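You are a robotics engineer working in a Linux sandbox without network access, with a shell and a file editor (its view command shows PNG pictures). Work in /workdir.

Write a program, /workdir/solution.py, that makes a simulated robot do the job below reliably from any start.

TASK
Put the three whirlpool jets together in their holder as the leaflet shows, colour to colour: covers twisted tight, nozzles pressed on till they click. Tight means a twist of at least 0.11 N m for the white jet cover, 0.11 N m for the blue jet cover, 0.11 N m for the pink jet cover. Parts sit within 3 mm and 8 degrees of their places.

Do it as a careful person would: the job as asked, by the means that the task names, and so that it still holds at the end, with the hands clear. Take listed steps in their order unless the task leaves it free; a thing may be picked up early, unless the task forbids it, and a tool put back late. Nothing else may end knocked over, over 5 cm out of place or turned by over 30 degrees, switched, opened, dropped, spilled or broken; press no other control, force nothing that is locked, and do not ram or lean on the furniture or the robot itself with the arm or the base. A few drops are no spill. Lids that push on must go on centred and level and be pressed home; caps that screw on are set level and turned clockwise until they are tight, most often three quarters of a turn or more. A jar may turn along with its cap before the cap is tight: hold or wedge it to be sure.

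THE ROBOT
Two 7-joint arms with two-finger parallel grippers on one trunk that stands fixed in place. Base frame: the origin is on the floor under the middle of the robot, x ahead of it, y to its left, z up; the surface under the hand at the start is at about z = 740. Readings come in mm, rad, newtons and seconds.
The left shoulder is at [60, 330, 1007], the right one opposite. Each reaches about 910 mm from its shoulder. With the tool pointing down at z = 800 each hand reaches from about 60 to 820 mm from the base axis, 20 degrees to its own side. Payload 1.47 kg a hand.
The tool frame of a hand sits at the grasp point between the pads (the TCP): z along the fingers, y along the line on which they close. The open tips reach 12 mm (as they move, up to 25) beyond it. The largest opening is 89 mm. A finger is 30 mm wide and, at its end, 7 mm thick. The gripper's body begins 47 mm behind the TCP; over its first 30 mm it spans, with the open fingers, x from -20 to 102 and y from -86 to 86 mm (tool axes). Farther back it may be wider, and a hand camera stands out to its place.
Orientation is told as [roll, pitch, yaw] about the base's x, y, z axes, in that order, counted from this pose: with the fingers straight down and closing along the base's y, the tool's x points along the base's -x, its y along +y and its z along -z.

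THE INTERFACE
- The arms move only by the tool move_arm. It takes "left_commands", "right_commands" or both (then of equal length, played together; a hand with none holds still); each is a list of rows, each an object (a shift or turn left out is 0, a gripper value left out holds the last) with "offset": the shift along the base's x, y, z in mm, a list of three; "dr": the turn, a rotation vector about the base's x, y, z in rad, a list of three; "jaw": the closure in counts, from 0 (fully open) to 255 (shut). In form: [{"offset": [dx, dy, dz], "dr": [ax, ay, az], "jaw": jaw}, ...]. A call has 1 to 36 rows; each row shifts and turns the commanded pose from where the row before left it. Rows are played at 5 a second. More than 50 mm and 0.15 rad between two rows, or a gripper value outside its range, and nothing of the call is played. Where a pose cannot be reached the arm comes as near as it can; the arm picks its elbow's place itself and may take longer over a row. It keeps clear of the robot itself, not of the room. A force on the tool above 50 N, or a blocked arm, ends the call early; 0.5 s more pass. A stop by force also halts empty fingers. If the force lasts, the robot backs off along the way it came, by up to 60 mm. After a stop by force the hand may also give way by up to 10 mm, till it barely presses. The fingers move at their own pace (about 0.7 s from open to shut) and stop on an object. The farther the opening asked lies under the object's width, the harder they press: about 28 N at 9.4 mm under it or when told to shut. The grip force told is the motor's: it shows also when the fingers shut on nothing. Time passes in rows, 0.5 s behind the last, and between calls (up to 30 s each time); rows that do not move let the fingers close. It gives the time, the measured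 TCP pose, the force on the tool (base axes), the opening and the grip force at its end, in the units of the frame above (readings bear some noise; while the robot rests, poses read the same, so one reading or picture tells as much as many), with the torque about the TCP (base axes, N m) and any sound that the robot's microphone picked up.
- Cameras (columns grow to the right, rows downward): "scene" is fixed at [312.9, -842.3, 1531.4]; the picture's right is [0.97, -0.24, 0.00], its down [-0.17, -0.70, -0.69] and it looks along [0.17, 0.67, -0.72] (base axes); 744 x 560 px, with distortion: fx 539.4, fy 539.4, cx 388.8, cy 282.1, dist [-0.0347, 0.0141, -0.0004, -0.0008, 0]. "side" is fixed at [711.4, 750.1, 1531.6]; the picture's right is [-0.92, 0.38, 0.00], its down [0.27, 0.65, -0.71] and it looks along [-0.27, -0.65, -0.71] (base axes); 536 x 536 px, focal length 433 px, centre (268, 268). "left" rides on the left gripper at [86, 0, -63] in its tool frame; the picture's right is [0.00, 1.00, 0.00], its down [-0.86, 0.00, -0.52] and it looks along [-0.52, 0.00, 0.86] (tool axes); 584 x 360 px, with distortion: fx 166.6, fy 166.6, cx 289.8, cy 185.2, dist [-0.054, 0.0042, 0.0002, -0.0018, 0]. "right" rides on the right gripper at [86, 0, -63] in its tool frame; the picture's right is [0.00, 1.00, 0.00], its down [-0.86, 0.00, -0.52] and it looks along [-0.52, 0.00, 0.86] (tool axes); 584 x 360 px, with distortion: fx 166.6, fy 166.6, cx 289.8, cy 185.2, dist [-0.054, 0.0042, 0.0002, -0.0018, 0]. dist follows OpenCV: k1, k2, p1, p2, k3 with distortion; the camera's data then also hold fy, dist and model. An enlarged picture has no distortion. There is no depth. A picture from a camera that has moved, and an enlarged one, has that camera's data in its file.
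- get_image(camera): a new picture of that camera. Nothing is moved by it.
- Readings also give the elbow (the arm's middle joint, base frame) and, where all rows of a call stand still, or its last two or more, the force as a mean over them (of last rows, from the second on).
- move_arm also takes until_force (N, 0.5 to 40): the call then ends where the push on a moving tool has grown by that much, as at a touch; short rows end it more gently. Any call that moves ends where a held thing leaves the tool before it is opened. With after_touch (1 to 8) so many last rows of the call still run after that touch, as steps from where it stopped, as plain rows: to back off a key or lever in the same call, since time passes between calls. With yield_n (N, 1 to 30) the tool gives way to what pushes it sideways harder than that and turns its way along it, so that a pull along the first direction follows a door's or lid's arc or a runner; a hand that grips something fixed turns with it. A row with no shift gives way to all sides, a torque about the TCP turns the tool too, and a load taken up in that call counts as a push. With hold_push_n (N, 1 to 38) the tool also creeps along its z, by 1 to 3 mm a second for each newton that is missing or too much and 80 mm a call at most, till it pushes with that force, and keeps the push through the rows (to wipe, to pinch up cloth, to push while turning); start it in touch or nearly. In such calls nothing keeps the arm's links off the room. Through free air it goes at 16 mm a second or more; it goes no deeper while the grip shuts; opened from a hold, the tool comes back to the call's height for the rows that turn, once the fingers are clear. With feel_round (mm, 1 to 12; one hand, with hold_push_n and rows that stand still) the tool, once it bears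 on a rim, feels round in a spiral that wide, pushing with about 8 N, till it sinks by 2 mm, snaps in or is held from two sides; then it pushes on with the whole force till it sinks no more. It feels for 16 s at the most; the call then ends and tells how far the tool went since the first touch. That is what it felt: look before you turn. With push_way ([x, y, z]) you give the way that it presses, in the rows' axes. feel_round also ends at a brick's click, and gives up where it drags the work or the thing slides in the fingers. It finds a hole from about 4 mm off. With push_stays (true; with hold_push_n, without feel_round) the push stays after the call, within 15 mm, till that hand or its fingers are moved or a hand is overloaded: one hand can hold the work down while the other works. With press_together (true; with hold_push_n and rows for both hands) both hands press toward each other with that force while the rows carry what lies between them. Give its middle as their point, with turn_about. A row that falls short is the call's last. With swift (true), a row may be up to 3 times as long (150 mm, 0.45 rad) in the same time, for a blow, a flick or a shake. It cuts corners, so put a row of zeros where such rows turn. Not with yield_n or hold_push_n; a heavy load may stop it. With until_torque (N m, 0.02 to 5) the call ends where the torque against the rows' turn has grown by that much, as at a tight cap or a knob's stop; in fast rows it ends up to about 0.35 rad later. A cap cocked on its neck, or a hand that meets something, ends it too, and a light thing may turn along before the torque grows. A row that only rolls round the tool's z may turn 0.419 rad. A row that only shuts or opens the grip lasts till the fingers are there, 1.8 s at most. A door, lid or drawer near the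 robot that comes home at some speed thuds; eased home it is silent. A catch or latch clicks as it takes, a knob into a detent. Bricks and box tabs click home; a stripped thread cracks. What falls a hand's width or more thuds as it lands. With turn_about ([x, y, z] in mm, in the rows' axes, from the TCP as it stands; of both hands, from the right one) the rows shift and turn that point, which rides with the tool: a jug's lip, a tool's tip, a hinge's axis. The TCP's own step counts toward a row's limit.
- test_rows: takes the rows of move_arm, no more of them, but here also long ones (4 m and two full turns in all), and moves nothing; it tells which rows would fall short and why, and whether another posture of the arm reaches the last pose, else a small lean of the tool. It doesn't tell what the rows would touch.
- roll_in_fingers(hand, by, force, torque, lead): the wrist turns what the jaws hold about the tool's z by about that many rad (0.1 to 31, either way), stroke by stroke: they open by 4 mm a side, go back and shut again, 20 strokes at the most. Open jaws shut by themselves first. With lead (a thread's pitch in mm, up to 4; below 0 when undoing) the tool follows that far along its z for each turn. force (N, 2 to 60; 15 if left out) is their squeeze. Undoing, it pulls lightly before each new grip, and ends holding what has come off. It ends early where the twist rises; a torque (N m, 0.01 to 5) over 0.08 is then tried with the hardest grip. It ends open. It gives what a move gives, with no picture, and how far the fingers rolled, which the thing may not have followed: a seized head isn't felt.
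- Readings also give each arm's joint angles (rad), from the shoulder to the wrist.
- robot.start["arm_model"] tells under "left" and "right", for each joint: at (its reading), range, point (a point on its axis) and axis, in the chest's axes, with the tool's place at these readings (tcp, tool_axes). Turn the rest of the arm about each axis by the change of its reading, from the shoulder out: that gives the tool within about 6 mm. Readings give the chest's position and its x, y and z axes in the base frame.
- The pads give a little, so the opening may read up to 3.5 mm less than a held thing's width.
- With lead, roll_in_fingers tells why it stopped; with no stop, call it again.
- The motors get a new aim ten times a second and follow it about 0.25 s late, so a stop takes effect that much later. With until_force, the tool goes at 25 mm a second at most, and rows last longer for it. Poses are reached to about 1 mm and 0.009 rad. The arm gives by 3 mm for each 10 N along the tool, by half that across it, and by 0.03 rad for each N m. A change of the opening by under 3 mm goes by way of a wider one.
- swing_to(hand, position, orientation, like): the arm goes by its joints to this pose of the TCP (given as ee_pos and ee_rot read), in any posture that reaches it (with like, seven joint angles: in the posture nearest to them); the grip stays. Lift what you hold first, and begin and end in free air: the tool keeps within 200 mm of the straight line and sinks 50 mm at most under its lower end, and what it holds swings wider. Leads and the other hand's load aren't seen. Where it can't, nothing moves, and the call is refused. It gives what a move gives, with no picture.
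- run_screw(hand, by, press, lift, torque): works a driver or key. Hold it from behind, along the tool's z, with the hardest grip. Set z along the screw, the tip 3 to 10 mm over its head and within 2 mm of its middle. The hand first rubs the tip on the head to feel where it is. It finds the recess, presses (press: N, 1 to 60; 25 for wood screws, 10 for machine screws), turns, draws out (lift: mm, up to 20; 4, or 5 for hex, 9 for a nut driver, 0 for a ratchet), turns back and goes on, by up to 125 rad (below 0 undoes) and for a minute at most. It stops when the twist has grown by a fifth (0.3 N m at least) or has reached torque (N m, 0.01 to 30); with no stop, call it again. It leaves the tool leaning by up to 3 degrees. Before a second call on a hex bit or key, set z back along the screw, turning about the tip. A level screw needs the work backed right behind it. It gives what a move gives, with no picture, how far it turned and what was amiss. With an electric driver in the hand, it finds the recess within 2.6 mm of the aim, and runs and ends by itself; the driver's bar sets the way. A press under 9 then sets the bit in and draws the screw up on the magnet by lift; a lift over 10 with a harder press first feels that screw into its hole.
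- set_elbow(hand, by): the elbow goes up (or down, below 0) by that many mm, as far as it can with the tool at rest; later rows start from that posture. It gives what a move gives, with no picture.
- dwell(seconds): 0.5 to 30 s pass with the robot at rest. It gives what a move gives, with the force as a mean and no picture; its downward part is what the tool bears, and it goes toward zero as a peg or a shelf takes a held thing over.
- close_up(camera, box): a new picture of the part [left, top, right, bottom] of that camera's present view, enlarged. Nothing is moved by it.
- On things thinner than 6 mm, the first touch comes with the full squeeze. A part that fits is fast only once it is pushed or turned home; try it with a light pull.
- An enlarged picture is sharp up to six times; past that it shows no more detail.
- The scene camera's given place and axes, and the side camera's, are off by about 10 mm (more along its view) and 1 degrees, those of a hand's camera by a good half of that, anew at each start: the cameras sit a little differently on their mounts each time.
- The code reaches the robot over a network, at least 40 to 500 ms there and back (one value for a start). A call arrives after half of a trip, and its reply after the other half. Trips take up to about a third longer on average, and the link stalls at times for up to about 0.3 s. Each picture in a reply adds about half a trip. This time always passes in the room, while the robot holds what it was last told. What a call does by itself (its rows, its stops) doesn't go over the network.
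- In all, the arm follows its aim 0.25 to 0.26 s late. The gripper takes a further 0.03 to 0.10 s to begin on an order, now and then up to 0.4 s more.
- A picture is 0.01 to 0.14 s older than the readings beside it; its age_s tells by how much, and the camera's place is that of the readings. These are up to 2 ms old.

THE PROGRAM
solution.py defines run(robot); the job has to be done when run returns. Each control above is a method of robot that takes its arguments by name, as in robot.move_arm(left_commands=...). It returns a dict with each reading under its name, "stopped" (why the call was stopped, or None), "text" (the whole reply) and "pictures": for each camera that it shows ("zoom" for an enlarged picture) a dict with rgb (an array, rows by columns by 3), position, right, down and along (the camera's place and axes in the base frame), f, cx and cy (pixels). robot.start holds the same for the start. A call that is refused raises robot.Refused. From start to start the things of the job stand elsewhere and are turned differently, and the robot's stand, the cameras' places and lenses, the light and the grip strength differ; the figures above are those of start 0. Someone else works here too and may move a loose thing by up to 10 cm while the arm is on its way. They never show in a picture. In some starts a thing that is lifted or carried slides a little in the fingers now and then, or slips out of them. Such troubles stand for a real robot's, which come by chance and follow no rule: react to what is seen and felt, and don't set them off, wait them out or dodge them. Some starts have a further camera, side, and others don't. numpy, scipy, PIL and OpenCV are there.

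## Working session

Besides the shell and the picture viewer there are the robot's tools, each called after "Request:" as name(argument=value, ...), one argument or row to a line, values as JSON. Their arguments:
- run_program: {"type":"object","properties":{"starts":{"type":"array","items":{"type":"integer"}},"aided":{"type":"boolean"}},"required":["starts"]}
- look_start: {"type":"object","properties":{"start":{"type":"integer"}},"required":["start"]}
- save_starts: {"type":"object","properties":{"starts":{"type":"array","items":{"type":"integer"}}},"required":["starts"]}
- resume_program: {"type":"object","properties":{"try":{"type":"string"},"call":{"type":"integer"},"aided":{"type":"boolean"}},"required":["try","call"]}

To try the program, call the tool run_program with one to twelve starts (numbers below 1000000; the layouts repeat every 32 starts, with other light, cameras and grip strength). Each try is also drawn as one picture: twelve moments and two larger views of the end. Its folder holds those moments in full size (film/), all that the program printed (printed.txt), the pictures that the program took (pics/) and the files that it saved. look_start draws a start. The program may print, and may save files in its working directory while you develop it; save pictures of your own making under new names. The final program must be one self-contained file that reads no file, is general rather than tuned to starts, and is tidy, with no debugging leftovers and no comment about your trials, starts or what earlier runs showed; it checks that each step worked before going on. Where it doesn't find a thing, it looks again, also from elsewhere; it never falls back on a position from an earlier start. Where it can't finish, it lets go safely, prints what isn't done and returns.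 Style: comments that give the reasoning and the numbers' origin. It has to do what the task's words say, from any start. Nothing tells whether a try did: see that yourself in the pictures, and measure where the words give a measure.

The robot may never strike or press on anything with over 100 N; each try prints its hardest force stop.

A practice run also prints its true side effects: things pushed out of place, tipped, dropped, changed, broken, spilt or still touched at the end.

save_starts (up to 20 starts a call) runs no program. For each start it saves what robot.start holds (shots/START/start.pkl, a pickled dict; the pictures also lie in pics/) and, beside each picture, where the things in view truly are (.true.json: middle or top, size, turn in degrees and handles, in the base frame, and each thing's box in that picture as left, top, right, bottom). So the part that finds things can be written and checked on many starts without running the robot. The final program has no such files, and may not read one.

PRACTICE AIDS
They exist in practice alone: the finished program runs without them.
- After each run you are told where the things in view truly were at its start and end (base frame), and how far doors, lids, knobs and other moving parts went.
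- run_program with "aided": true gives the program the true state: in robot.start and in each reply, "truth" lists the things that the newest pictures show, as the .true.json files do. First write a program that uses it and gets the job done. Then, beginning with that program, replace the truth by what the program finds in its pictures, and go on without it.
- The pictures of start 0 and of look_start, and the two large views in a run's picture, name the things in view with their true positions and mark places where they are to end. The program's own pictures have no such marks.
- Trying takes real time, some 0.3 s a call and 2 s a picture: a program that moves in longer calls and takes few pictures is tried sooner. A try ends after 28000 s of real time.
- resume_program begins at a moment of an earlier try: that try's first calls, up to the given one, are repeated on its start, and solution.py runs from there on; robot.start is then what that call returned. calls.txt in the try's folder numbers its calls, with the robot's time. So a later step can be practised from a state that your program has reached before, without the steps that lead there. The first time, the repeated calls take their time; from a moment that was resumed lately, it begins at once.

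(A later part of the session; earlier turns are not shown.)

Request:
run_program(
  starts=[58,59,60,61,62,63,192,193,194,195,196,197],
)

```text
start 58: the program ran to its end; ended at 1385 s after 714 calls; force stops 0; side effects: none; picture: runs/043_start58/film.png
truly, at the start (base frame, mm): white jet housing middle [546.0, 441.0, 756.0], turned 6.0 degrees; ceramic bush middle [431.0, -5.0, 744.0], turned -28.0 degrees; impeller middle [722.0, 85.0, 752.0], turned -6.0 degrees; blue jet housing middle [336.0, 150.0, 756.0], turned -143.0 degrees; ceramic bush middle [666.0, 84.0, 744.0], turned 53.0 degrees; impeller middle [747.0, -30.0, 752.0], turned -176.0 degrees; pink jet housing middle [624.0, 289.0, 756.0], turned -119.0 degrees; ceramic bush middle [754.0, 198.0, 744.0], turned -169.0 degrees; impeller middle [822.0, 220.0, 752.0], turned 39.0 degrees; white jet cover middle [660.0, -377.0, 756.0], turned -47.0 degrees; white nozzle middle [722.0, -178.0, 749.0], turned 59.0 degrees; white nozzle middle [564.0, -296.0, 749.0], turned -168.0 degrees; blue jet cover middle [459.0, -446.0, 756.0], turned 10.0 degrees; blue nozzle middle [688.0, -53.0, 749.0], turned -133.0 degrees; blue nozzle middle [757.0, -358.0, 749.0], turned -2.0 degrees; pink jet cover middle [400.0, -258.0, 756.0], turned -164.0 degrees
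truly, at the end (base frame, mm): white jet housing middle [546.0, 75.0, 764.0], turned -90.0 degrees; ceramic bush middle [551.0, 75.0, 756.0], turned -6.0 degrees; impeller middle [551.0, 75.0, 772.0], turned 12.0 degrees; blue jet housing middle [546.0, -50.0, 764.0], turned -90.0 degrees; ceramic bush middle [551.0, -176.0, 756.0], turned 12.0 degrees; impeller middle [551.0, -176.0, 772.0], turned 166.0 degrees; pink jet housing middle [546.0, -175.0, 764.0], turned -90.0 degrees; ceramic bush middle [551.0, -51.0, 756.0], turned 171.0 degrees; impeller middle [551.0, -51.0, 772.0], turned 0.0 degrees; white jet cover middle [551.0, 75.0, 784.0], turned 90.0 degrees; white nozzle middle [551.0, 41.0, 789.0], turned -61.0 degrees; white nozzle middle [551.0, 109.0, 789.0], turned 27.0 degrees; blue jet cover middle [551.0, -50.0, 784.0], turned -89.0 degrees; blue nozzle middle [550.0, -16.0, 789.0], turned 18.0 degrees; blue nozzle middle [551.0, -84.0, 789.0], turned -106.0 degrees; pink jet cover middle [551.0, -175.0, 784.0], turned 90.0 degrees
671 s: the impeller is not seen where it was.
All three jets are put together.

start 59: the program ran to its end; ended at 1172 s after 708 calls; force stops 0; side effects: none; picture: runs/043_start59/film.png
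truly, at the start (base frame, mm): white jet housing middle [642.0, 607.0, 756.0], turned -13.0 degrees; ceramic bush middle [645.0, 14.0, 744.0], turned -172.0 degrees; impeller middle [427.0, 100.0, 752.0], turned -4.0 degrees; blue jet housing middle [467.0, 374.0, 756.0], turned -139.0 degrees; ceramic bush middle [759.0, 319.0, 744.0], turned 17.0 degrees; impeller middle [661.0, 203.0, 752.0], turned -90.0 degrees; pink jet housing middle [642.0, 447.0, 756.0], turned -122.0 degrees; ceramic bush middle [782.0, 135.0, 744.0], turned -45.0 degrees; impeller middle [693.0, 314.0, 752.0], turned 125.0 degrees; white jet cover middle [615.0, -175.0, 756.0], turned 84.0 degrees; white nozzle middle [396.0, -23.0, 749.0], turned 169.0 degrees; white nozzle middle [665.0, -59.0, 749.0], turned 38.0 degrees; blue jet cover middle [356.0, -327.0, 756.0], turned -158.0 degrees; blue nozzle middle [746.0, -61.0, 749.0], turned 111.0 degrees; blue nozzle middle [696.0, 116.0, 749.0], turned -155.0 degrees; pink jet cover middle [368.0, -111.0, 756.0], turned -7.0 degrees
truly, at the end (base frame, mm): white jet housing middle [546.0, 224.0, 764.0], turned -89.0 degrees; ceramic bush middle [551.0, 224.0, 756.0], turned -171.0 degrees; impeller middle [551.0, -25.0, 772.0], turned -5.0 degrees; blue jet housing middle [546.0, 99.0, 764.0], turned -90.0 degrees; ceramic bush middle [550.0, -25.0, 756.0], turned -39.0 degrees; impeller middle [551.0, 224.0, 772.0], turned -90.0 degrees; pink jet housing middle [546.0, -25.0, 764.0], turned -90.0 degrees; ceramic bush middle [551.0, 99.0, 756.0], turned -82.0 degrees; impeller middle [551.0, 99.0, 772.0], turned 105.0 degrees; white jet cover middle [551.0, 225.0, 784.0], turned 91.0 degrees; white nozzle middle [550.0, 259.0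, 789.0], turned 79.0 degrees; white nozzle middle [551.0, 190.0, 789.0], turned 130.0 degrees; blue jet cover middle [551.0, 99.0, 784.0], turned 90.0 degrees; blue nozzle middle [551.0, 65.0, 789.0], turned 169.0 degrees; blue nozzle middle [550.0, 133.0, 789.0], turned 102.0 degrees; pink jet cover middle [550.0, -25.0, 784.0], turned 90.0 degrees
All three jets are put together.

start 60: the program ran to its end; ended at 1021 s after 665 calls; force stops 0; side effects: none; picture: runs/043_start60/film.png
truly, at the start (base frame, mm): white jet housing middle [487.0, 324.0, 756.0], turned -99.0 degrees; ceramic bush middle [764.0, -289.0, 744.0], turned -66.0 degrees; impeller middle [310.0, -8.0, 752.0], turned 98.0 degrees; blue jet housing middle [567.0, 189.0, 756.0], turned 89.0 degrees; ceramic bush middle [673.0, -240.0, 744.0], turned 121.0 degrees; impeller middle [691.0, -80.0, 752.0], turned -176.0 degrees; pink jet housing middle [689.0, 230.0, 756.0], turned 11.0 degrees; ceramic bush middle [649.0, -308.0, 744.0], turned -22.0 degrees; impeller middle [738.0, 14.0, 752.0], turned -153.0 degrees; white jet cover middle [562.0, -411.0, 756.0], turned -86.0 degrees; white nozzle middle [634.0, -104.0, 749.0], turned -93.0 degrees; white nozzle middle [729.0, -405.0, 749.0], turned -118.0 degrees; blue jet cover middle [417.0, -610.0, 756.0], turned 23.0 degrees; blue nozzle middle [680.0, -183.0, 749.0], turned -88.0 degrees; blue nozzle middle [610.0, -311.0, 749.0], turned 143.0 degrees; pink jet cover middle [410.0, -406.0, 756.0], turned -102.0 degrees
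truly, at the end (base frame, mm): white jet housing middle [546.0, 25.0, 764.0], turned -90.0 degrees; ceramic bush middle [550.0, -101.0, 756.0], turned -68.0 degrees; impeller middle [550.0, 25.0, 772.0], turned 78.0 degrees; blue jet housing middle [546.0, -101.0, 764.0], turned -89.0 degrees; ceramic bush middle [550.0, 25.0, 756.0], turned 165.0 degrees; impeller middle [551.0, -225.0, 772.0], turned -175.0 degrees; pink jet housing middle [546.0, -225.0, 764.0], turned -90.0 degrees; ceramic bush middle [551.0, -225.0, 756.0], turned -24.0 degrees; impeller middle [551.0, -101.0, 772.0], turned -175.0 degrees; white jet cover middle [550.0, 25.0, 784.0], turned 90.0 degrees; white nozzle middle [550.0, 59.0, 789.0], turned -2.0 degrees; white nozzle middle [550.0, -9.0, 789.0], turned 123.0 degrees; blue jet cover middle [551.0, -100.0, 784.0], turned -89.0 degrees; blue nozzle middle [550.0, -66.0, 789.0], turned 64.0 degrees; blue nozzle middle [551.0, -134.0, 789.0], turned 112.0 degrees; pink jet cover middle [550.0, -225.0, 784.0], turned -90.0 degrees
252 s: the housing is not seen where it was.
All three jets are put together.

start 61: the program ran to its end; ended at 1125 s after 684 calls; force stops 0; side effects: none; picture: runs/043_start61/film.png
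truly, at the start (base frame, mm): white jet housing middle [373.0, 368.0, 756.0], turned -83.0 degrees; ceramic bush middle [723.0, 228.0, 744.0], turned -89.0 degrees; impeller middle [666.0, 183.0, 752.0], turned 85.0 degrees; blue jet housing middle [439.0, 180.0, 756.0], turned 60.0 degrees; ceramic bush middle [425.0, -25.0, 744.0], turned -62.0 degrees; impeller middle [495.0, 335.0, 752.0], turned -139.0 degrees; pink jet housing middle [652.0, 325.0, 756.0], turned -44.0 degrees; ceramic bush middle [660.0, 112.0, 744.0], turned -141.0 degrees; impeller middle [806.0, 113.0, 752.0], turned -161.0 degrees; white jet cover middle [667.0, -430.0, 756.0], turned -180.0 degrees; white nozzle middle [631.0, -19.0, 749.0], turned -9.0 degrees; white nozzle middle [737.0, -245.0, 749.0], turned 145.0 degrees; blue jet cover middle [414.0, -426.0, 756.0], turned -142.0 degrees; blue nozzle middle [466.0, -310.0, 749.0], turned 1.0 degrees; blue nozzle middle [732.0, 80.0, 749.0], turned 8.0 degrees; pink jet cover middle [629.0, -310.0, 756.0], turned 0.0 degrees
truly, at the end (base frame, mm): white jet housing middle [546.0, 75.0, 764.0], turned -89.0 degrees; ceramic bush middle [550.0, -50.0, 756.0], turned -108.0 degrees; impeller middle [551.0, 75.0, 772.0], turned 62.0 degrees; blue jet housing middle [546.0, -50.0, 764.0], turned -89.0 degrees; ceramic bush middle [550.0, -176.0, 756.0], turned -80.0 degrees; impeller middle [550.0, -176.0, 772.0], turned 145.0 degrees; pink jet housing middle [546.0, -176.0, 764.0], turned -89.0 degrees; ceramic bush middle [551.0, 75.0, 756.0], turned -161.0 degrees; impeller middle [550.0, -50.0, 772.0], turned -180.0 degrees; white jet cover middle [551.0, 75.0, 784.0], turned 90.0 degrees; white nozzle middle [551.0,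 109.0, 789.0], turned 82.0 degrees; white nozzle middle [551.0, 41.0, 789.0], turned 144.0 degrees; blue jet cover middle [551.0, -50.0, 784.0], turned -90.0 degrees; blue nozzle middle [551.0, -16.0, 789.0], turned -163.0 degrees; blue nozzle middle [551.0, -84.0, 789.0], turned 130.0 degrees; pink jet cover middle [550.0, -176.0, 784.0], turned -90.0 degrees
314 s: the housing has shifted in the fingers.
All three jets are put together.

start 62: the program ran to its end; ended at 1046 s after 676 calls; force stops 0; side effects: none; picture: runs/043_start62/film.png
truly, at the start (base frame, mm): white jet housing middle [368.0, 539.0, 756.0], turned -160.0 degrees; ceramic bush middle [647.0, 198.0, 744.0], turned 66.0 degrees; impeller middle [612.0, 328.0, 752.0], turned 163.0 degrees; blue jet housing middle [509.0, 365.0, 756.0], turned 6.0 degrees; ceramic bush middle [631.0, -38.0, 744.0], turned 176.0 degrees; impeller middle [605.0, 530.0, 752.0], turned -154.0 degrees; pink jet housing middle [769.0, 416.0, 756.0], turned -118.0 degrees; ceramic bush middle [698.0, -23.0, 744.0], turned -27.0 degrees; impeller middle [714.0, 295.0, 752.0], turned 171.0 degrees; white jet cover middle [597.0, -415.0, 756.0], turned 169.0 degrees; white nozzle middle [438.0, -237.0, 749.0], turned 151.0 degrees; white nozzle middle [418.0, 90.0, 749.0], turned 119.0 degrees; blue jet cover middle [449.0, -360.0, 756.0], turned 174.0 degrees; blue nozzle middle [710.0, 49.0, 749.0], turned -105.0 degrees; blue nozzle middle [774.0, -344.0, 749.0], turned 2.0 degrees; pink jet cover middle [586.0, -275.0, 756.0], turned 115.0 degrees
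truly, at the end (base frame, mm): white jet housing middle [546.0, 174.0, 764.0], turned -90.0 degrees; ceramic bush middle [550.0, 174.0, 756.0], turned 65.0 degrees; impeller middle [550.0, 174.0, 772.0], turned 143.0 degrees; blue jet housing middle [546.0, 50.0, 764.0], turned -91.0 degrees; ceramic bush middle [550.0, -75.0, 756.0], turned 174.0 degrees; impeller middle [551.0, 50.0, 772.0], turned 145.0 degrees; pink jet housing middle [546.0, -76.0, 764.0], turned -91.0 degrees; ceramic bush middle [551.0, 50.0, 756.0], turned -46.0 degrees; impeller middle [550.0, -76.0, 772.0], turned -170.0 degrees; white jet cover middle [550.0, 174.0, 784.0], turned -90.0 degrees; white nozzle middle [550.0, 140.0, 789.0], turned -104.0 degrees; white nozzle middle [550.0, 208.0, 789.0], turned 16.0 degrees; blue jet cover middle [551.0, 50.0, 784.0], turned 91.0 degrees; blue nozzle middle [550.0, 84.0, 789.0], turned 45.0 degrees; blue nozzle middle [551.0, 16.0, 789.0], turned 106.0 degrees; pink jet cover middle [550.0, -76.0, 784.0], turned -91.0 degrees
All three jets are put together.

start 63: the program ran to its end; ended at 1286 s after 671 calls; force stops 0; side effects: none; picture: runs/043_start63/film.png
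truly, at the start (base frame, mm): white jet housing middle [348.0, 399.0, 756.0], turned -172.0 degrees; ceramic bush middle [544.0, 361.0, 744.0], turned -19.0 degrees; impeller middle [632.0, 245.0, 752.0], turned 75.0 degrees; blue jet housing middle [352.0, 170.0, 756.0], turned -56.0 degrees; ceramic bush middle [681.0, 96.0, 744.0], turned -154.0 degrees; impeller middle [659.0, -11.0, 752.0], turned -36.0 degrees; pink jet housing middle [782.0, 389.0, 756.0], turned -78.0 degrees; ceramic bush middle [690.0, -75.0, 744.0], turned -70.0 degrees; impeller middle [722.0, 270.0, 752.0], turned -90.0 degrees; white jet cover middle [614.0, -347.0, 756.0], turned 11.0 degrees; white nozzle middle [387.0, -36.0, 749.0], turned -67.0 degrees; white nozzle middle [729.0, -229.0, 749.0], turned -135.0 degrees; blue jet cover middle [589.0, -513.0, 756.0], turned 126.0 degrees; blue nozzle middle [779.0, 164.0, 749.0], turned -75.0 degrees; blue nozzle middle [685.0, -141.0, 749.0], turned -170.0 degrees; pink jet cover middle [325.0, -236.0, 756.0], turned 93.0 degrees
truly, at the end (base frame, mm): white jet housing middle [546.0, 125.0, 764.0], turned -90.0 degrees; ceramic bush middle [551.0, 124.0, 756.0], turned -41.0 degrees; impeller middle [551.0, 124.0, 772.0], turned 74.0 degrees; blue jet housing middle [546.0, -1.0, 764.0], turned -90.0 degrees; ceramic bush middle [551.0, 0.0, 756.0], turned -149.0 degrees; impeller middle [551.0, -125.0, 772.0], turned -36.0 degrees; pink jet housing middle [546.0, -125.0, 764.0], turned -89.0 degrees; ceramic bush middle [551.0, -125.0, 756.0], turned -70.0 degrees; impeller middle [550.0, 0.0, 772.0], turned -109.0 degrees; white jet cover middle [551.0, 125.0, 784.0], turned -90.0 degrees; white nozzle middle [551.0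, 159.0, 789.0], turned -158.0 degrees; white nozzle middle [551.0, 91.0, 789.0], turned 0.0 degrees; blue jet cover middle [550.0, -1.0, 784.0], turned 92.0 degrees; blue nozzle middle [551.0, -35.0, 789.0], turned 44.0 degrees; blue nozzle middle [550.0, 33.0, 789.0], turned -19.0 degrees; pink jet cover middle [551.0, -125.0, 784.0], turned 91.0 degrees
All three jets are put together.

start 192: the program ran to its end; ended at 995 s after 643 calls; force stops 0; side effects: none; picture: runs/043_start192/film.png
truly, at the start (base frame, mm): white jet housing middle [459.0, 445.0, 756.0], turned 57.0 degrees; ceramic bush middle [564.0, 181.0, 744.0], turned -5.0 degrees; impeller middle [725.0, 182.0, 752.0], turned -102.0 degrees; blue jet housing middle [410.0, 284.0, 756.0], turned -88.0 degrees; ceramic bush middle [846.0, 159.0, 744.0], turned -105.0 degrees; impeller middle [663.0, 110.0, 752.0], turned 0.0 degrees; pink jet housing middle [654.0, 354.0, 756.0], turned -103.0 degrees; ceramic bush middle [403.0, -103.0, 744.0], turned 85.0 degrees; impeller middle [653.0, -34.0, 752.0], turned -134.0 degrees; white jet cover middle [647.0, -533.0, 756.0], turned -125.0 degrees; white nozzle middle [743.0, -265.0, 749.0], turned -133.0 degrees; white nozzle middle [434.0, 52.0, 749.0], turned 46.0 degrees; blue jet cover middle [420.0, -478.0, 756.0], turned 122.0 degrees; blue nozzle middle [418.0, -189.0, 749.0], turned 35.0 degrees; blue nozzle middle [739.0, 46.0, 749.0], turned -12.0 degrees; pink jet cover middle [578.0, -304.0, 756.0], turned 33.0 degrees
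truly, at the end (base frame, mm): white jet housing middle [546.0, 75.0, 764.0], turned -90.0 degrees; ceramic bush middle [551.0, 75.0, 756.0], turned -7.0 degrees; impeller middle [551.0, -50.0, 772.0], turned -101.0 degrees; blue jet housing middle [546.0, -50.0, 764.0], turned -89.0 degrees; ceramic bush middle [551.0, -50.0, 756.0], turned -139.0 degrees; impeller middle [551.0, 75.0, 772.0], turned 0.0 degrees; pink jet housing middle [546.0, -176.0, 764.0], turned -89.0 degrees; ceramic bush middle [551.0, -176.0, 756.0], turned 63.0 degrees; impeller middle [550.0, -176.0, 772.0], turned -154.0 degrees; white jet cover middle [551.0, 75.0, 784.0], turned 90.0 degrees; white nozzle middle [551.0, 41.0, 789.0], turned 62.0 degrees; white nozzle middle [550.0, 109.0, 789.0], turned 152.0 degrees; blue jet cover middle [551.0, -50.0, 784.0], turned 92.0 degrees; blue nozzle middle [550.0, -16.0, 789.0], turned -172.0 degrees; blue nozzle middle [552.0, -84.0, 789.0], turned 122.0 degrees; pink jet cover middle [550.0, -175.0, 784.0], turned -88.0 degrees
All three jets are put together.

start 193: the program ran to its end; ended at 1145 s after 719 calls; force stops 0; side effects: none; picture: runs/043_start193/film.png
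truly, at the start (base frame, mm): white jet housing middle [533.0, 327.0, 756.0], turned 167.0 degrees; ceramic bush middle [829.0, 104.0, 744.0], turned -94.0 degrees; impeller middle [450.0, -118.0, 752.0], turned 26.0 degrees; blue jet housing middle [729.0, 85.0, 756.0], turned -132.0 degrees; ceramic bush middle [749.0, -216.0, 744.0], turned 64.0 degrees; impeller middle [487.0, -22.0, 752.0], turned -146.0 degrees; pink jet housing middle [665.0, 301.0, 756.0], turned -70.0 degrees; ceramic bush middle [730.0, 200.0, 744.0], turned -169.0 degrees; impeller middle [797.0, 236.0, 752.0], turned 3.0 degrees; white jet cover middle [753.0, -471.0, 756.0], turned -179.0 degrees; white nozzle middle [662.0, -303.0, 749.0], turned 98.0 degrees; white nozzle middle [618.0, -352.0, 749.0], turned 40.0 degrees; blue jet cover middle [444.0, -529.0, 756.0], turned 43.0 degrees; blue nozzle middle [736.0, -39.0, 749.0], turned 175.0 degrees; blue nozzle middle [695.0, -53.0, 749.0], turned 151.0 degrees; pink jet cover middle [436.0, -346.0, 756.0], turned 54.0 degrees
truly, at the end (base frame, mm): white jet housing middle [596.0, 74.0, 764.0], turned -90.0 degrees; ceramic bush middle [601.0, -50.0, 756.0], turned -111.0 degrees; impeller middle [600.0, -176.0, 772.0], turned 3.0 degrees; blue jet housing middle [596.0, -50.0, 764.0], turned -91.0 degrees; ceramic bush middle [601.0, -176.0, 756.0], turned 61.0 degrees; pink jet housing middle [596.0, -176.0, 764.0], turned -91.0 degrees; ceramic bush middle [601.0, 74.0, 756.0], turned 169.0 degrees; impeller middle [601.0, -50.0, 772.0], turned 62.0 degrees; white jet cover middle [601.0, 74.0, 784.0], turned 90.0 degrees; white nozzle middle [600.0, 108.0, 789.0], turned 39.0 degrees; white nozzle middle [601.0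, 40.0, 789.0], turned 174.0 degrees; blue jet cover middle [601.0, -50.0, 784.0], turned 90.0 degrees; blue nozzle middle [601.0, -84.0, 789.0], turned 85.0 degrees; blue nozzle middle [601.0, -16.0, 789.0], turned 75.0 degrees; pink jet cover middle [600.0, -176.0, 784.0], turned 89.0 degrees; pink nozzle middle [601.0, -142.0, 789.0], turned -91.0 degrees
All three jets are put together.

start 194: the program ran to its end; ended at 1190 s after 718 calls; force stops 0; side effects: none; picture: runs/043_start194/film.png
truly, at the start (base frame, mm): white jet housing middle [693.0, 377.0, 756.0], turned 51.0 degrees; ceramic bush middle [478.0, -15.0, 744.0], turned 96.0 degrees; impeller middle [862.0, 238.0, 752.0], turned -12.0 degrees; blue jet housing middle [470.0, 241.0, 756.0], turned -135.0 degrees; ceramic bush middle [567.0, 213.0, 744.0], turned -142.0 degrees; impeller middle [792.0, -152.0, 752.0], turned -14.0 degrees; pink jet housing middle [711.0, 190.0, 756.0], turned 179.0 degrees; ceramic bush middle [720.0, -97.0, 744.0], turned -78.0 degrees; impeller middle [732.0, -6.0, 752.0], turned 126.0 degrees; white jet cover middle [775.0, -394.0, 756.0], turned -44.0 degrees; white nozzle middle [763.0, -90.0, 749.0], turned 129.0 degrees; white nozzle middle [725.0, -176.0, 749.0], turned -24.0 degrees; blue jet cover middle [505.0, -533.0, 756.0], turned 27.0 degrees; blue nozzle middle [682.0, -168.0, 749.0], turned 25.0 degrees; blue nozzle middle [772.0, -278.0, 749.0], turned 53.0 degrees; pink jet cover middle [432.0, -204.0, 756.0], turned -103.0 degrees
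truly, at the end (base frame, mm): white jet housing middle [596.0, 75.0, 764.0], turned -90.0 degrees; ceramic bush middle [601.0, -176.0, 756.0], turned 56.0 degrees; impeller middle [601.0, -50.0, 772.0], turned -30.0 degrees; blue jet housing middle [596.0, -50.0, 764.0], turned -90.0 degrees; ceramic bush middle [601.0, 75.0, 756.0], turned -163.0 degrees; impeller middle [601.0, -176.0, 772.0], turned -34.0 degrees; pink jet housing middle [596.0, -175.0, 764.0], turned -90.0 degrees; ceramic bush middle [601.0, -50.0, 756.0], turned -114.0 degrees; impeller middle [601.0, 75.0, 772.0], turned 126.0 degrees; white jet cover middle [601.0, 75.0, 784.0], turned 91.0 degrees; white nozzle middle [601.0, 41.0, 789.0], turned -6.0 degrees; white nozzle middle [600.0, 109.0, 789.0], turned -98.0 degrees; blue jet cover middle [601.0, -50.0, 784.0], turned -90.0 degrees; blue nozzle middle [601.0, -16.0, 789.0], turned 115.0 degrees; blue nozzle middle [601.0, -84.0, 789.0], turned -21.0 degrees; pink jet cover middle [601.0, -175.0, 784.0], turned -90.0 degrees
All three jets are put together.

start 195: the program ran to its end; ended at 1106 s after 711 calls; force stops 0; side effects: none; picture: runs/043_start195/film.png
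truly, at the start (base frame, mm): white jet housing middle [335.0, 388.0, 756.0], turned -174.0 degrees; ceramic bush middle [617.0, 283.0, 744.0], turned -27.0 degrees; impeller middle [431.0, 262.0, 752.0], turned 14.0 degrees; blue jet housing middle [394.0, 75.0, 756.0], turned 130.0 degrees; ceramic bush middle [403.0, -67.0, 744.0], turned -79.0 degrees; impeller middle [682.0, 10.0, 752.0], turned 82.0 degrees; pink jet housing middle [629.0, 431.0, 756.0], turned -128.0 degrees; ceramic bush middle [761.0, -127.0, 744.0], turned 10.0 degrees; impeller middle [755.0, 203.0, 752.0], turned -113.0 degrees; white jet cover middle [727.0, -408.0, 756.0], turned 1.0 degrees; white nozzle middle [646.0, -243.0, 749.0], turned -115.0 degrees; white nozzle middle [711.0, 127.0, 749.0], turned 165.0 degrees; blue jet cover middle [429.0, -487.0, 756.0], turned 120.0 degrees; blue nozzle middle [757.0, -296.0, 749.0], turned 13.0 degrees; blue nozzle middle [737.0, -75.0, 749.0], turned 22.0 degrees; pink jet cover middle [327.0, -164.0, 756.0], turned -130.0 degrees
truly, at the end (base frame, mm): white jet housing middle [546.0, 125.0, 764.0], turned -90.0 degrees; ceramic bush middle [550.0, 125.0, 756.0], turned -49.0 degrees; impeller middle [551.0, 125.0, 772.0], turned -5.0 degrees; blue jet housing middle [546.0, 0.0, 764.0], turned -91.0 degrees; impeller middle [551.0, -126.0, 772.0], turned 159.0 degrees; pink jet housing middle [546.0, -125.0, 764.0], turned -89.0 degrees; ceramic bush middle [551.0, 0.0, 756.0], turned 12.0 degrees; impeller middle [551.0, 0.0, 772.0], turned -134.0 degrees; white jet cover middle [551.0, 125.0, 784.0], turned -91.0 degrees; white nozzle middle [550.0, 91.0, 789.0], turned 5.0 degrees; white nozzle middle [551.0, 159.0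, 789.0], turned 46.0 degrees; blue jet cover middle [551.0, 0.0, 784.0], turned 89.0 degrees; blue nozzle middle [551.0, 34.0, 789.0], turned -151.0 degrees; blue nozzle middle [550.0, -34.0, 789.0], turned -111.0 degrees; pink jet cover middle [551.0, -125.0, 784.0], turned 91.0 degrees; pink nozzle middle [551.0, -159.0, 789.0], turned -102.0 degrees
All three jets are put together.

start 196: the program ran to its end; ended at 1135 s after 654 calls; force stops 0; side effects: none; picture: runs/043_start196/film.png
truly, at the start (base frame, mm): white jet housing middle [567.0, 473.0, 756.0], turned 107.0 degrees; ceramic bush middle [668.0, -68.0, 744.0], turned -179.0 degrees; impeller middle [446.0, 62.0, 752.0], turned -67.0 degrees; blue jet housing middle [443.0, 333.0, 756.0], turned 107.0 degrees; ceramic bush middle [443.0, 173.0, 744.0], turned 88.0 degrees; impeller middle [655.0, 57.0, 752.0], turned -155.0 degrees; pink jet housing middle [703.0, 356.0, 756.0], turned 13.0 degrees; ceramic bush middle [782.0, 238.0, 744.0], turned 67.0 degrees; impeller middle [691.0, 220.0, 752.0], turned -167.0 degrees; white jet cover middle [647.0, -392.0, 756.0], turned 78.0 degrees; white nozzle middle [748.0, -279.0, 749.0], turned -176.0 degrees; white nozzle middle [685.0, -131.0, 749.0], turned 16.0 degrees; blue jet cover middle [483.0, -466.0, 756.0], turned 157.0 degrees; blue nozzle middle [714.0, -71.0, 749.0], turned -171.0 degrees; blue nozzle middle [688.0, -241.0, 749.0], turned -82.0 degrees; pink jet cover middle [331.0, -240.0, 756.0], turned -4.0 degrees
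truly, at the end (base frame, mm): white jet housing middle [546.0, 125.0, 764.0], turned -90.0 degrees; ceramic bush middle [550.0, -126.0, 756.0], turned -175.0 degrees; impeller middle [551.0, 125.0, 772.0], turned -48.0 degrees; blue jet housing middle [546.0, 0.0, 764.0], turned -90.0 degrees; ceramic bush middle [551.0, 125.0, 756.0], turned 87.0 degrees; impeller middle [550.0, -126.0, 772.0], turned -135.0 degrees; pink jet housing middle [546.0, -126.0, 764.0], turned -90.0 degrees; ceramic bush middle [551.0, 0.0, 756.0], turned 66.0 degrees; impeller middle [551.0, 0.0, 772.0], turned 173.0 degrees; white jet cover middle [551.0, 125.0, 784.0], turned -90.0 degrees; white nozzle middle [551.0, 91.0, 789.0], turned -55.0 degrees; white nozzle middle [551.0, 159.0, 789.0], turned -44.0 degrees; blue jet cover middle [550.0, 0.0, 784.0], turned 90.0 degrees; blue nozzle middle [550.0, -34.0, 789.0], turned 99.0 degrees; blue nozzle middle [550.0, 34.0, 789.0], turned 69.0 degrees; pink jet cover middle [550.0, -126.0, 784.0], turned -89.0 degrees
All three jets are put together.

start 197: the program ran to its end; ended at 1282 s after 799 calls; force stops 0; side effects: none; picture: runs/043_start197/film.png
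truly, at the start (base frame, mm): white jet housing middle [492.0, 469.0, 756.0], turned 77.0 degrees; ceramic bush middle [601.0, -199.0, 744.0], turned 165.0 degrees; impeller middle [652.0, 312.0, 752.0], turned -156.0 degrees; blue jet housing middle [516.0, 304.0, 756.0], turned 45.0 degrees; ceramic bush middle [718.0, 400.0, 744.0], turned 179.0 degrees; impeller middle [767.0, -11.0, 752.0], turned -55.0 degrees; pink jet housing middle [807.0, 448.0, 756.0], turned -92.0 degrees; ceramic bush middle [771.0, 72.0, 744.0], turned -87.0 degrees; impeller middle [751.0, 267.0, 752.0], turned -154.0 degrees; white jet cover middle [784.0, -334.0, 756.0], turned -63.0 degrees; white nozzle middle [623.0, -355.0, 749.0], turned -148.0 degrees; white nozzle middle [783.0, -85.0, 749.0], turned 75.0 degrees; blue jet cover middle [537.0, -375.0, 756.0], turned -99.0 degrees; blue nozzle middle [749.0, -144.0, 749.0], turned 84.0 degrees; blue nozzle middle [389.0, -19.0, 749.0], turned -127.0 degrees; pink jet cover middle [388.0, -114.0, 756.0], turned -167.0 degrees
truly, at the end (base frame, mm): white jet housing middle [596.0, 174.0, 764.0], turned -90.0 degrees; impeller middle [600.0, 174.0, 772.0], turned -177.0 degrees; blue jet housing middle [596.0, 50.0, 764.0], turned -90.0 degrees; ceramic bush middle [600.0, 174.0, 756.0], turned 155.0 degrees; impeller middle [601.0, 50.0, 772.0], turned -54.0 degrees; pink jet housing middle [596.0, -75.0, 764.0], turned -90.0 degrees; ceramic bush middle [601.0, 49.0, 756.0], turned 175.0 degrees; impeller middle [601.0, -76.0, 772.0], turned 177.0 degrees; white jet cover middle [600.0, 174.0, 784.0], turned -90.0 degrees; white nozzle middle [600.0, 208.0, 789.0], turned 152.0 degrees; white nozzle middle [600.0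, 140.0, 789.0], turned 135.0 degrees; blue jet cover middle [601.0, 50.0, 784.0], turned -90.0 degrees; blue nozzle middle [601.0, 16.0, 789.0], turned -170.0 degrees; blue nozzle middle [601.0, 84.0, 789.0], turned 143.0 degrees; pink jet cover middle [601.0, -75.0, 784.0], turned -89.0 degrees; pink nozzle middle [600.0, -41.0, 789.0], turned 136.0 degrees
257 s: the housing is not seen where it was.
566 s: the impeller is not seen where it was.
All three jets are put together.
```

```bash
cd /workdir && cmp solution.py work/final_043.py && echo same && cat work/t60.py && python3 work/t60.py 043; ls -la work/a.png
```

```text
same
import sys,glob
from PIL import Image,ImageDraw
runs=sorted(glob.glob('/workdir/runs/%s_start*'%sys.argv[1]))
W,H=400,160; out=Image.new('RGB',(W*3,H*((len(runs)+2)//3)))
for i,r in enumerate(runs):
    ps=sorted(glob.glob(r+'/pics/*zoom*.png'))[-9:]
    for k in range(3):
        im=Image.open(ps[3*k]).convert('RGB'); w,h=im.size
        out.paste(im.crop((w//2-h//2,0,w//2+h//2,h)).resize((132,132)),(W*(i%3)+132*k,H*(i//3)+20))
    ImageDraw.Draw(out).text((W*(i%3)+4,H*(i//3)+4),r.split('/')[-1])
out.save('/workdir/work/a.png')
-rw-r--r-- 1 agent agent 833316 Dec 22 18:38 work/a.png
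```

View /workdir/work/a.png

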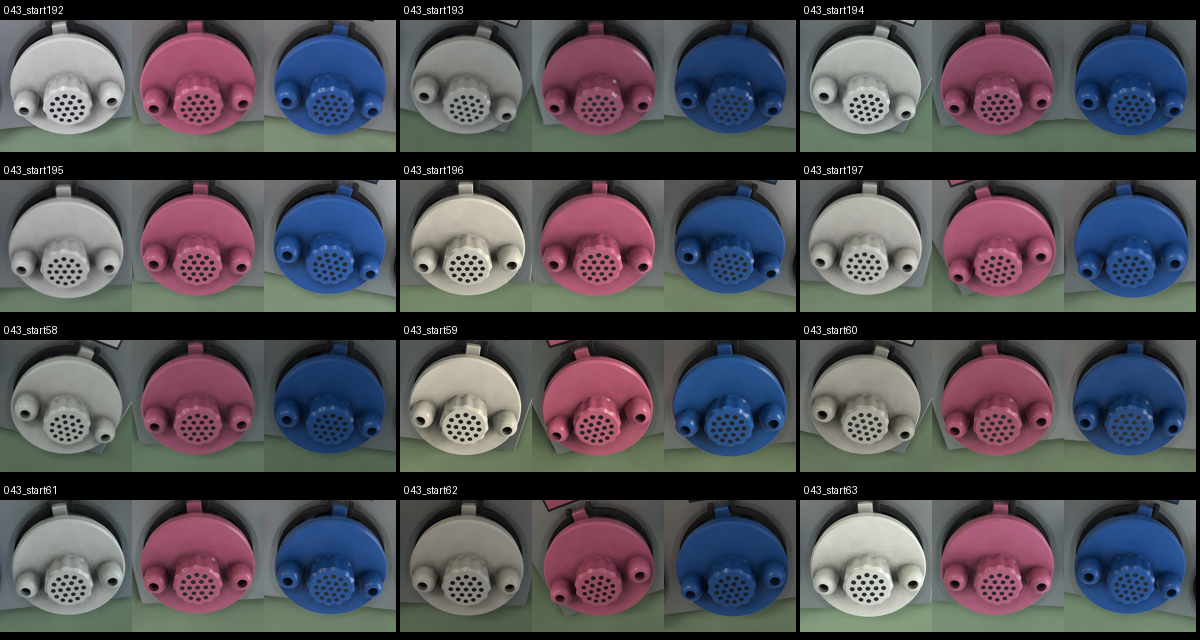

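```bash
cd /workdir && python3 -m py_compile solution.py && echo compiles; grep -nE "open\(|imread|imwrite|pickle|np\.load|np\.save|truth|\.save\(" solution.py; grep -nE "^(import|from) " solution.py; for d in runs/043_start*; do echo "$d: $(tail -n 1 $d/printed.txt)"; done
```

```text
compiles
5:from dataclasses import dataclass, field
6:from functools import cached_property, lru_cache
7:from itertools import product
9:import cv2
10:import numpy as np
11:from scipy import ndimage
12:from scipy.optimize import least_squares
13:from scipy.spatial.transform import Rotation
runs/043_start192: All three jets are put together.
runs/043_start193: All three jets are put together.
runs/043_start194: All three jets are put together.
runs/043_start195: All three jets are put together.
runs/043_start196: All three jets are put together.
runs/043_start197: All three jets are put together.
runs/043_start58: All three jets are put together.
runs/043_start59: All three jets are put together.
runs/043_start60: All three jets are put together.
runs/043_start61: All three jets are put together.
runs/043_start62: All three jets are put together.
runs/043_start63: All three jets are put together.
```

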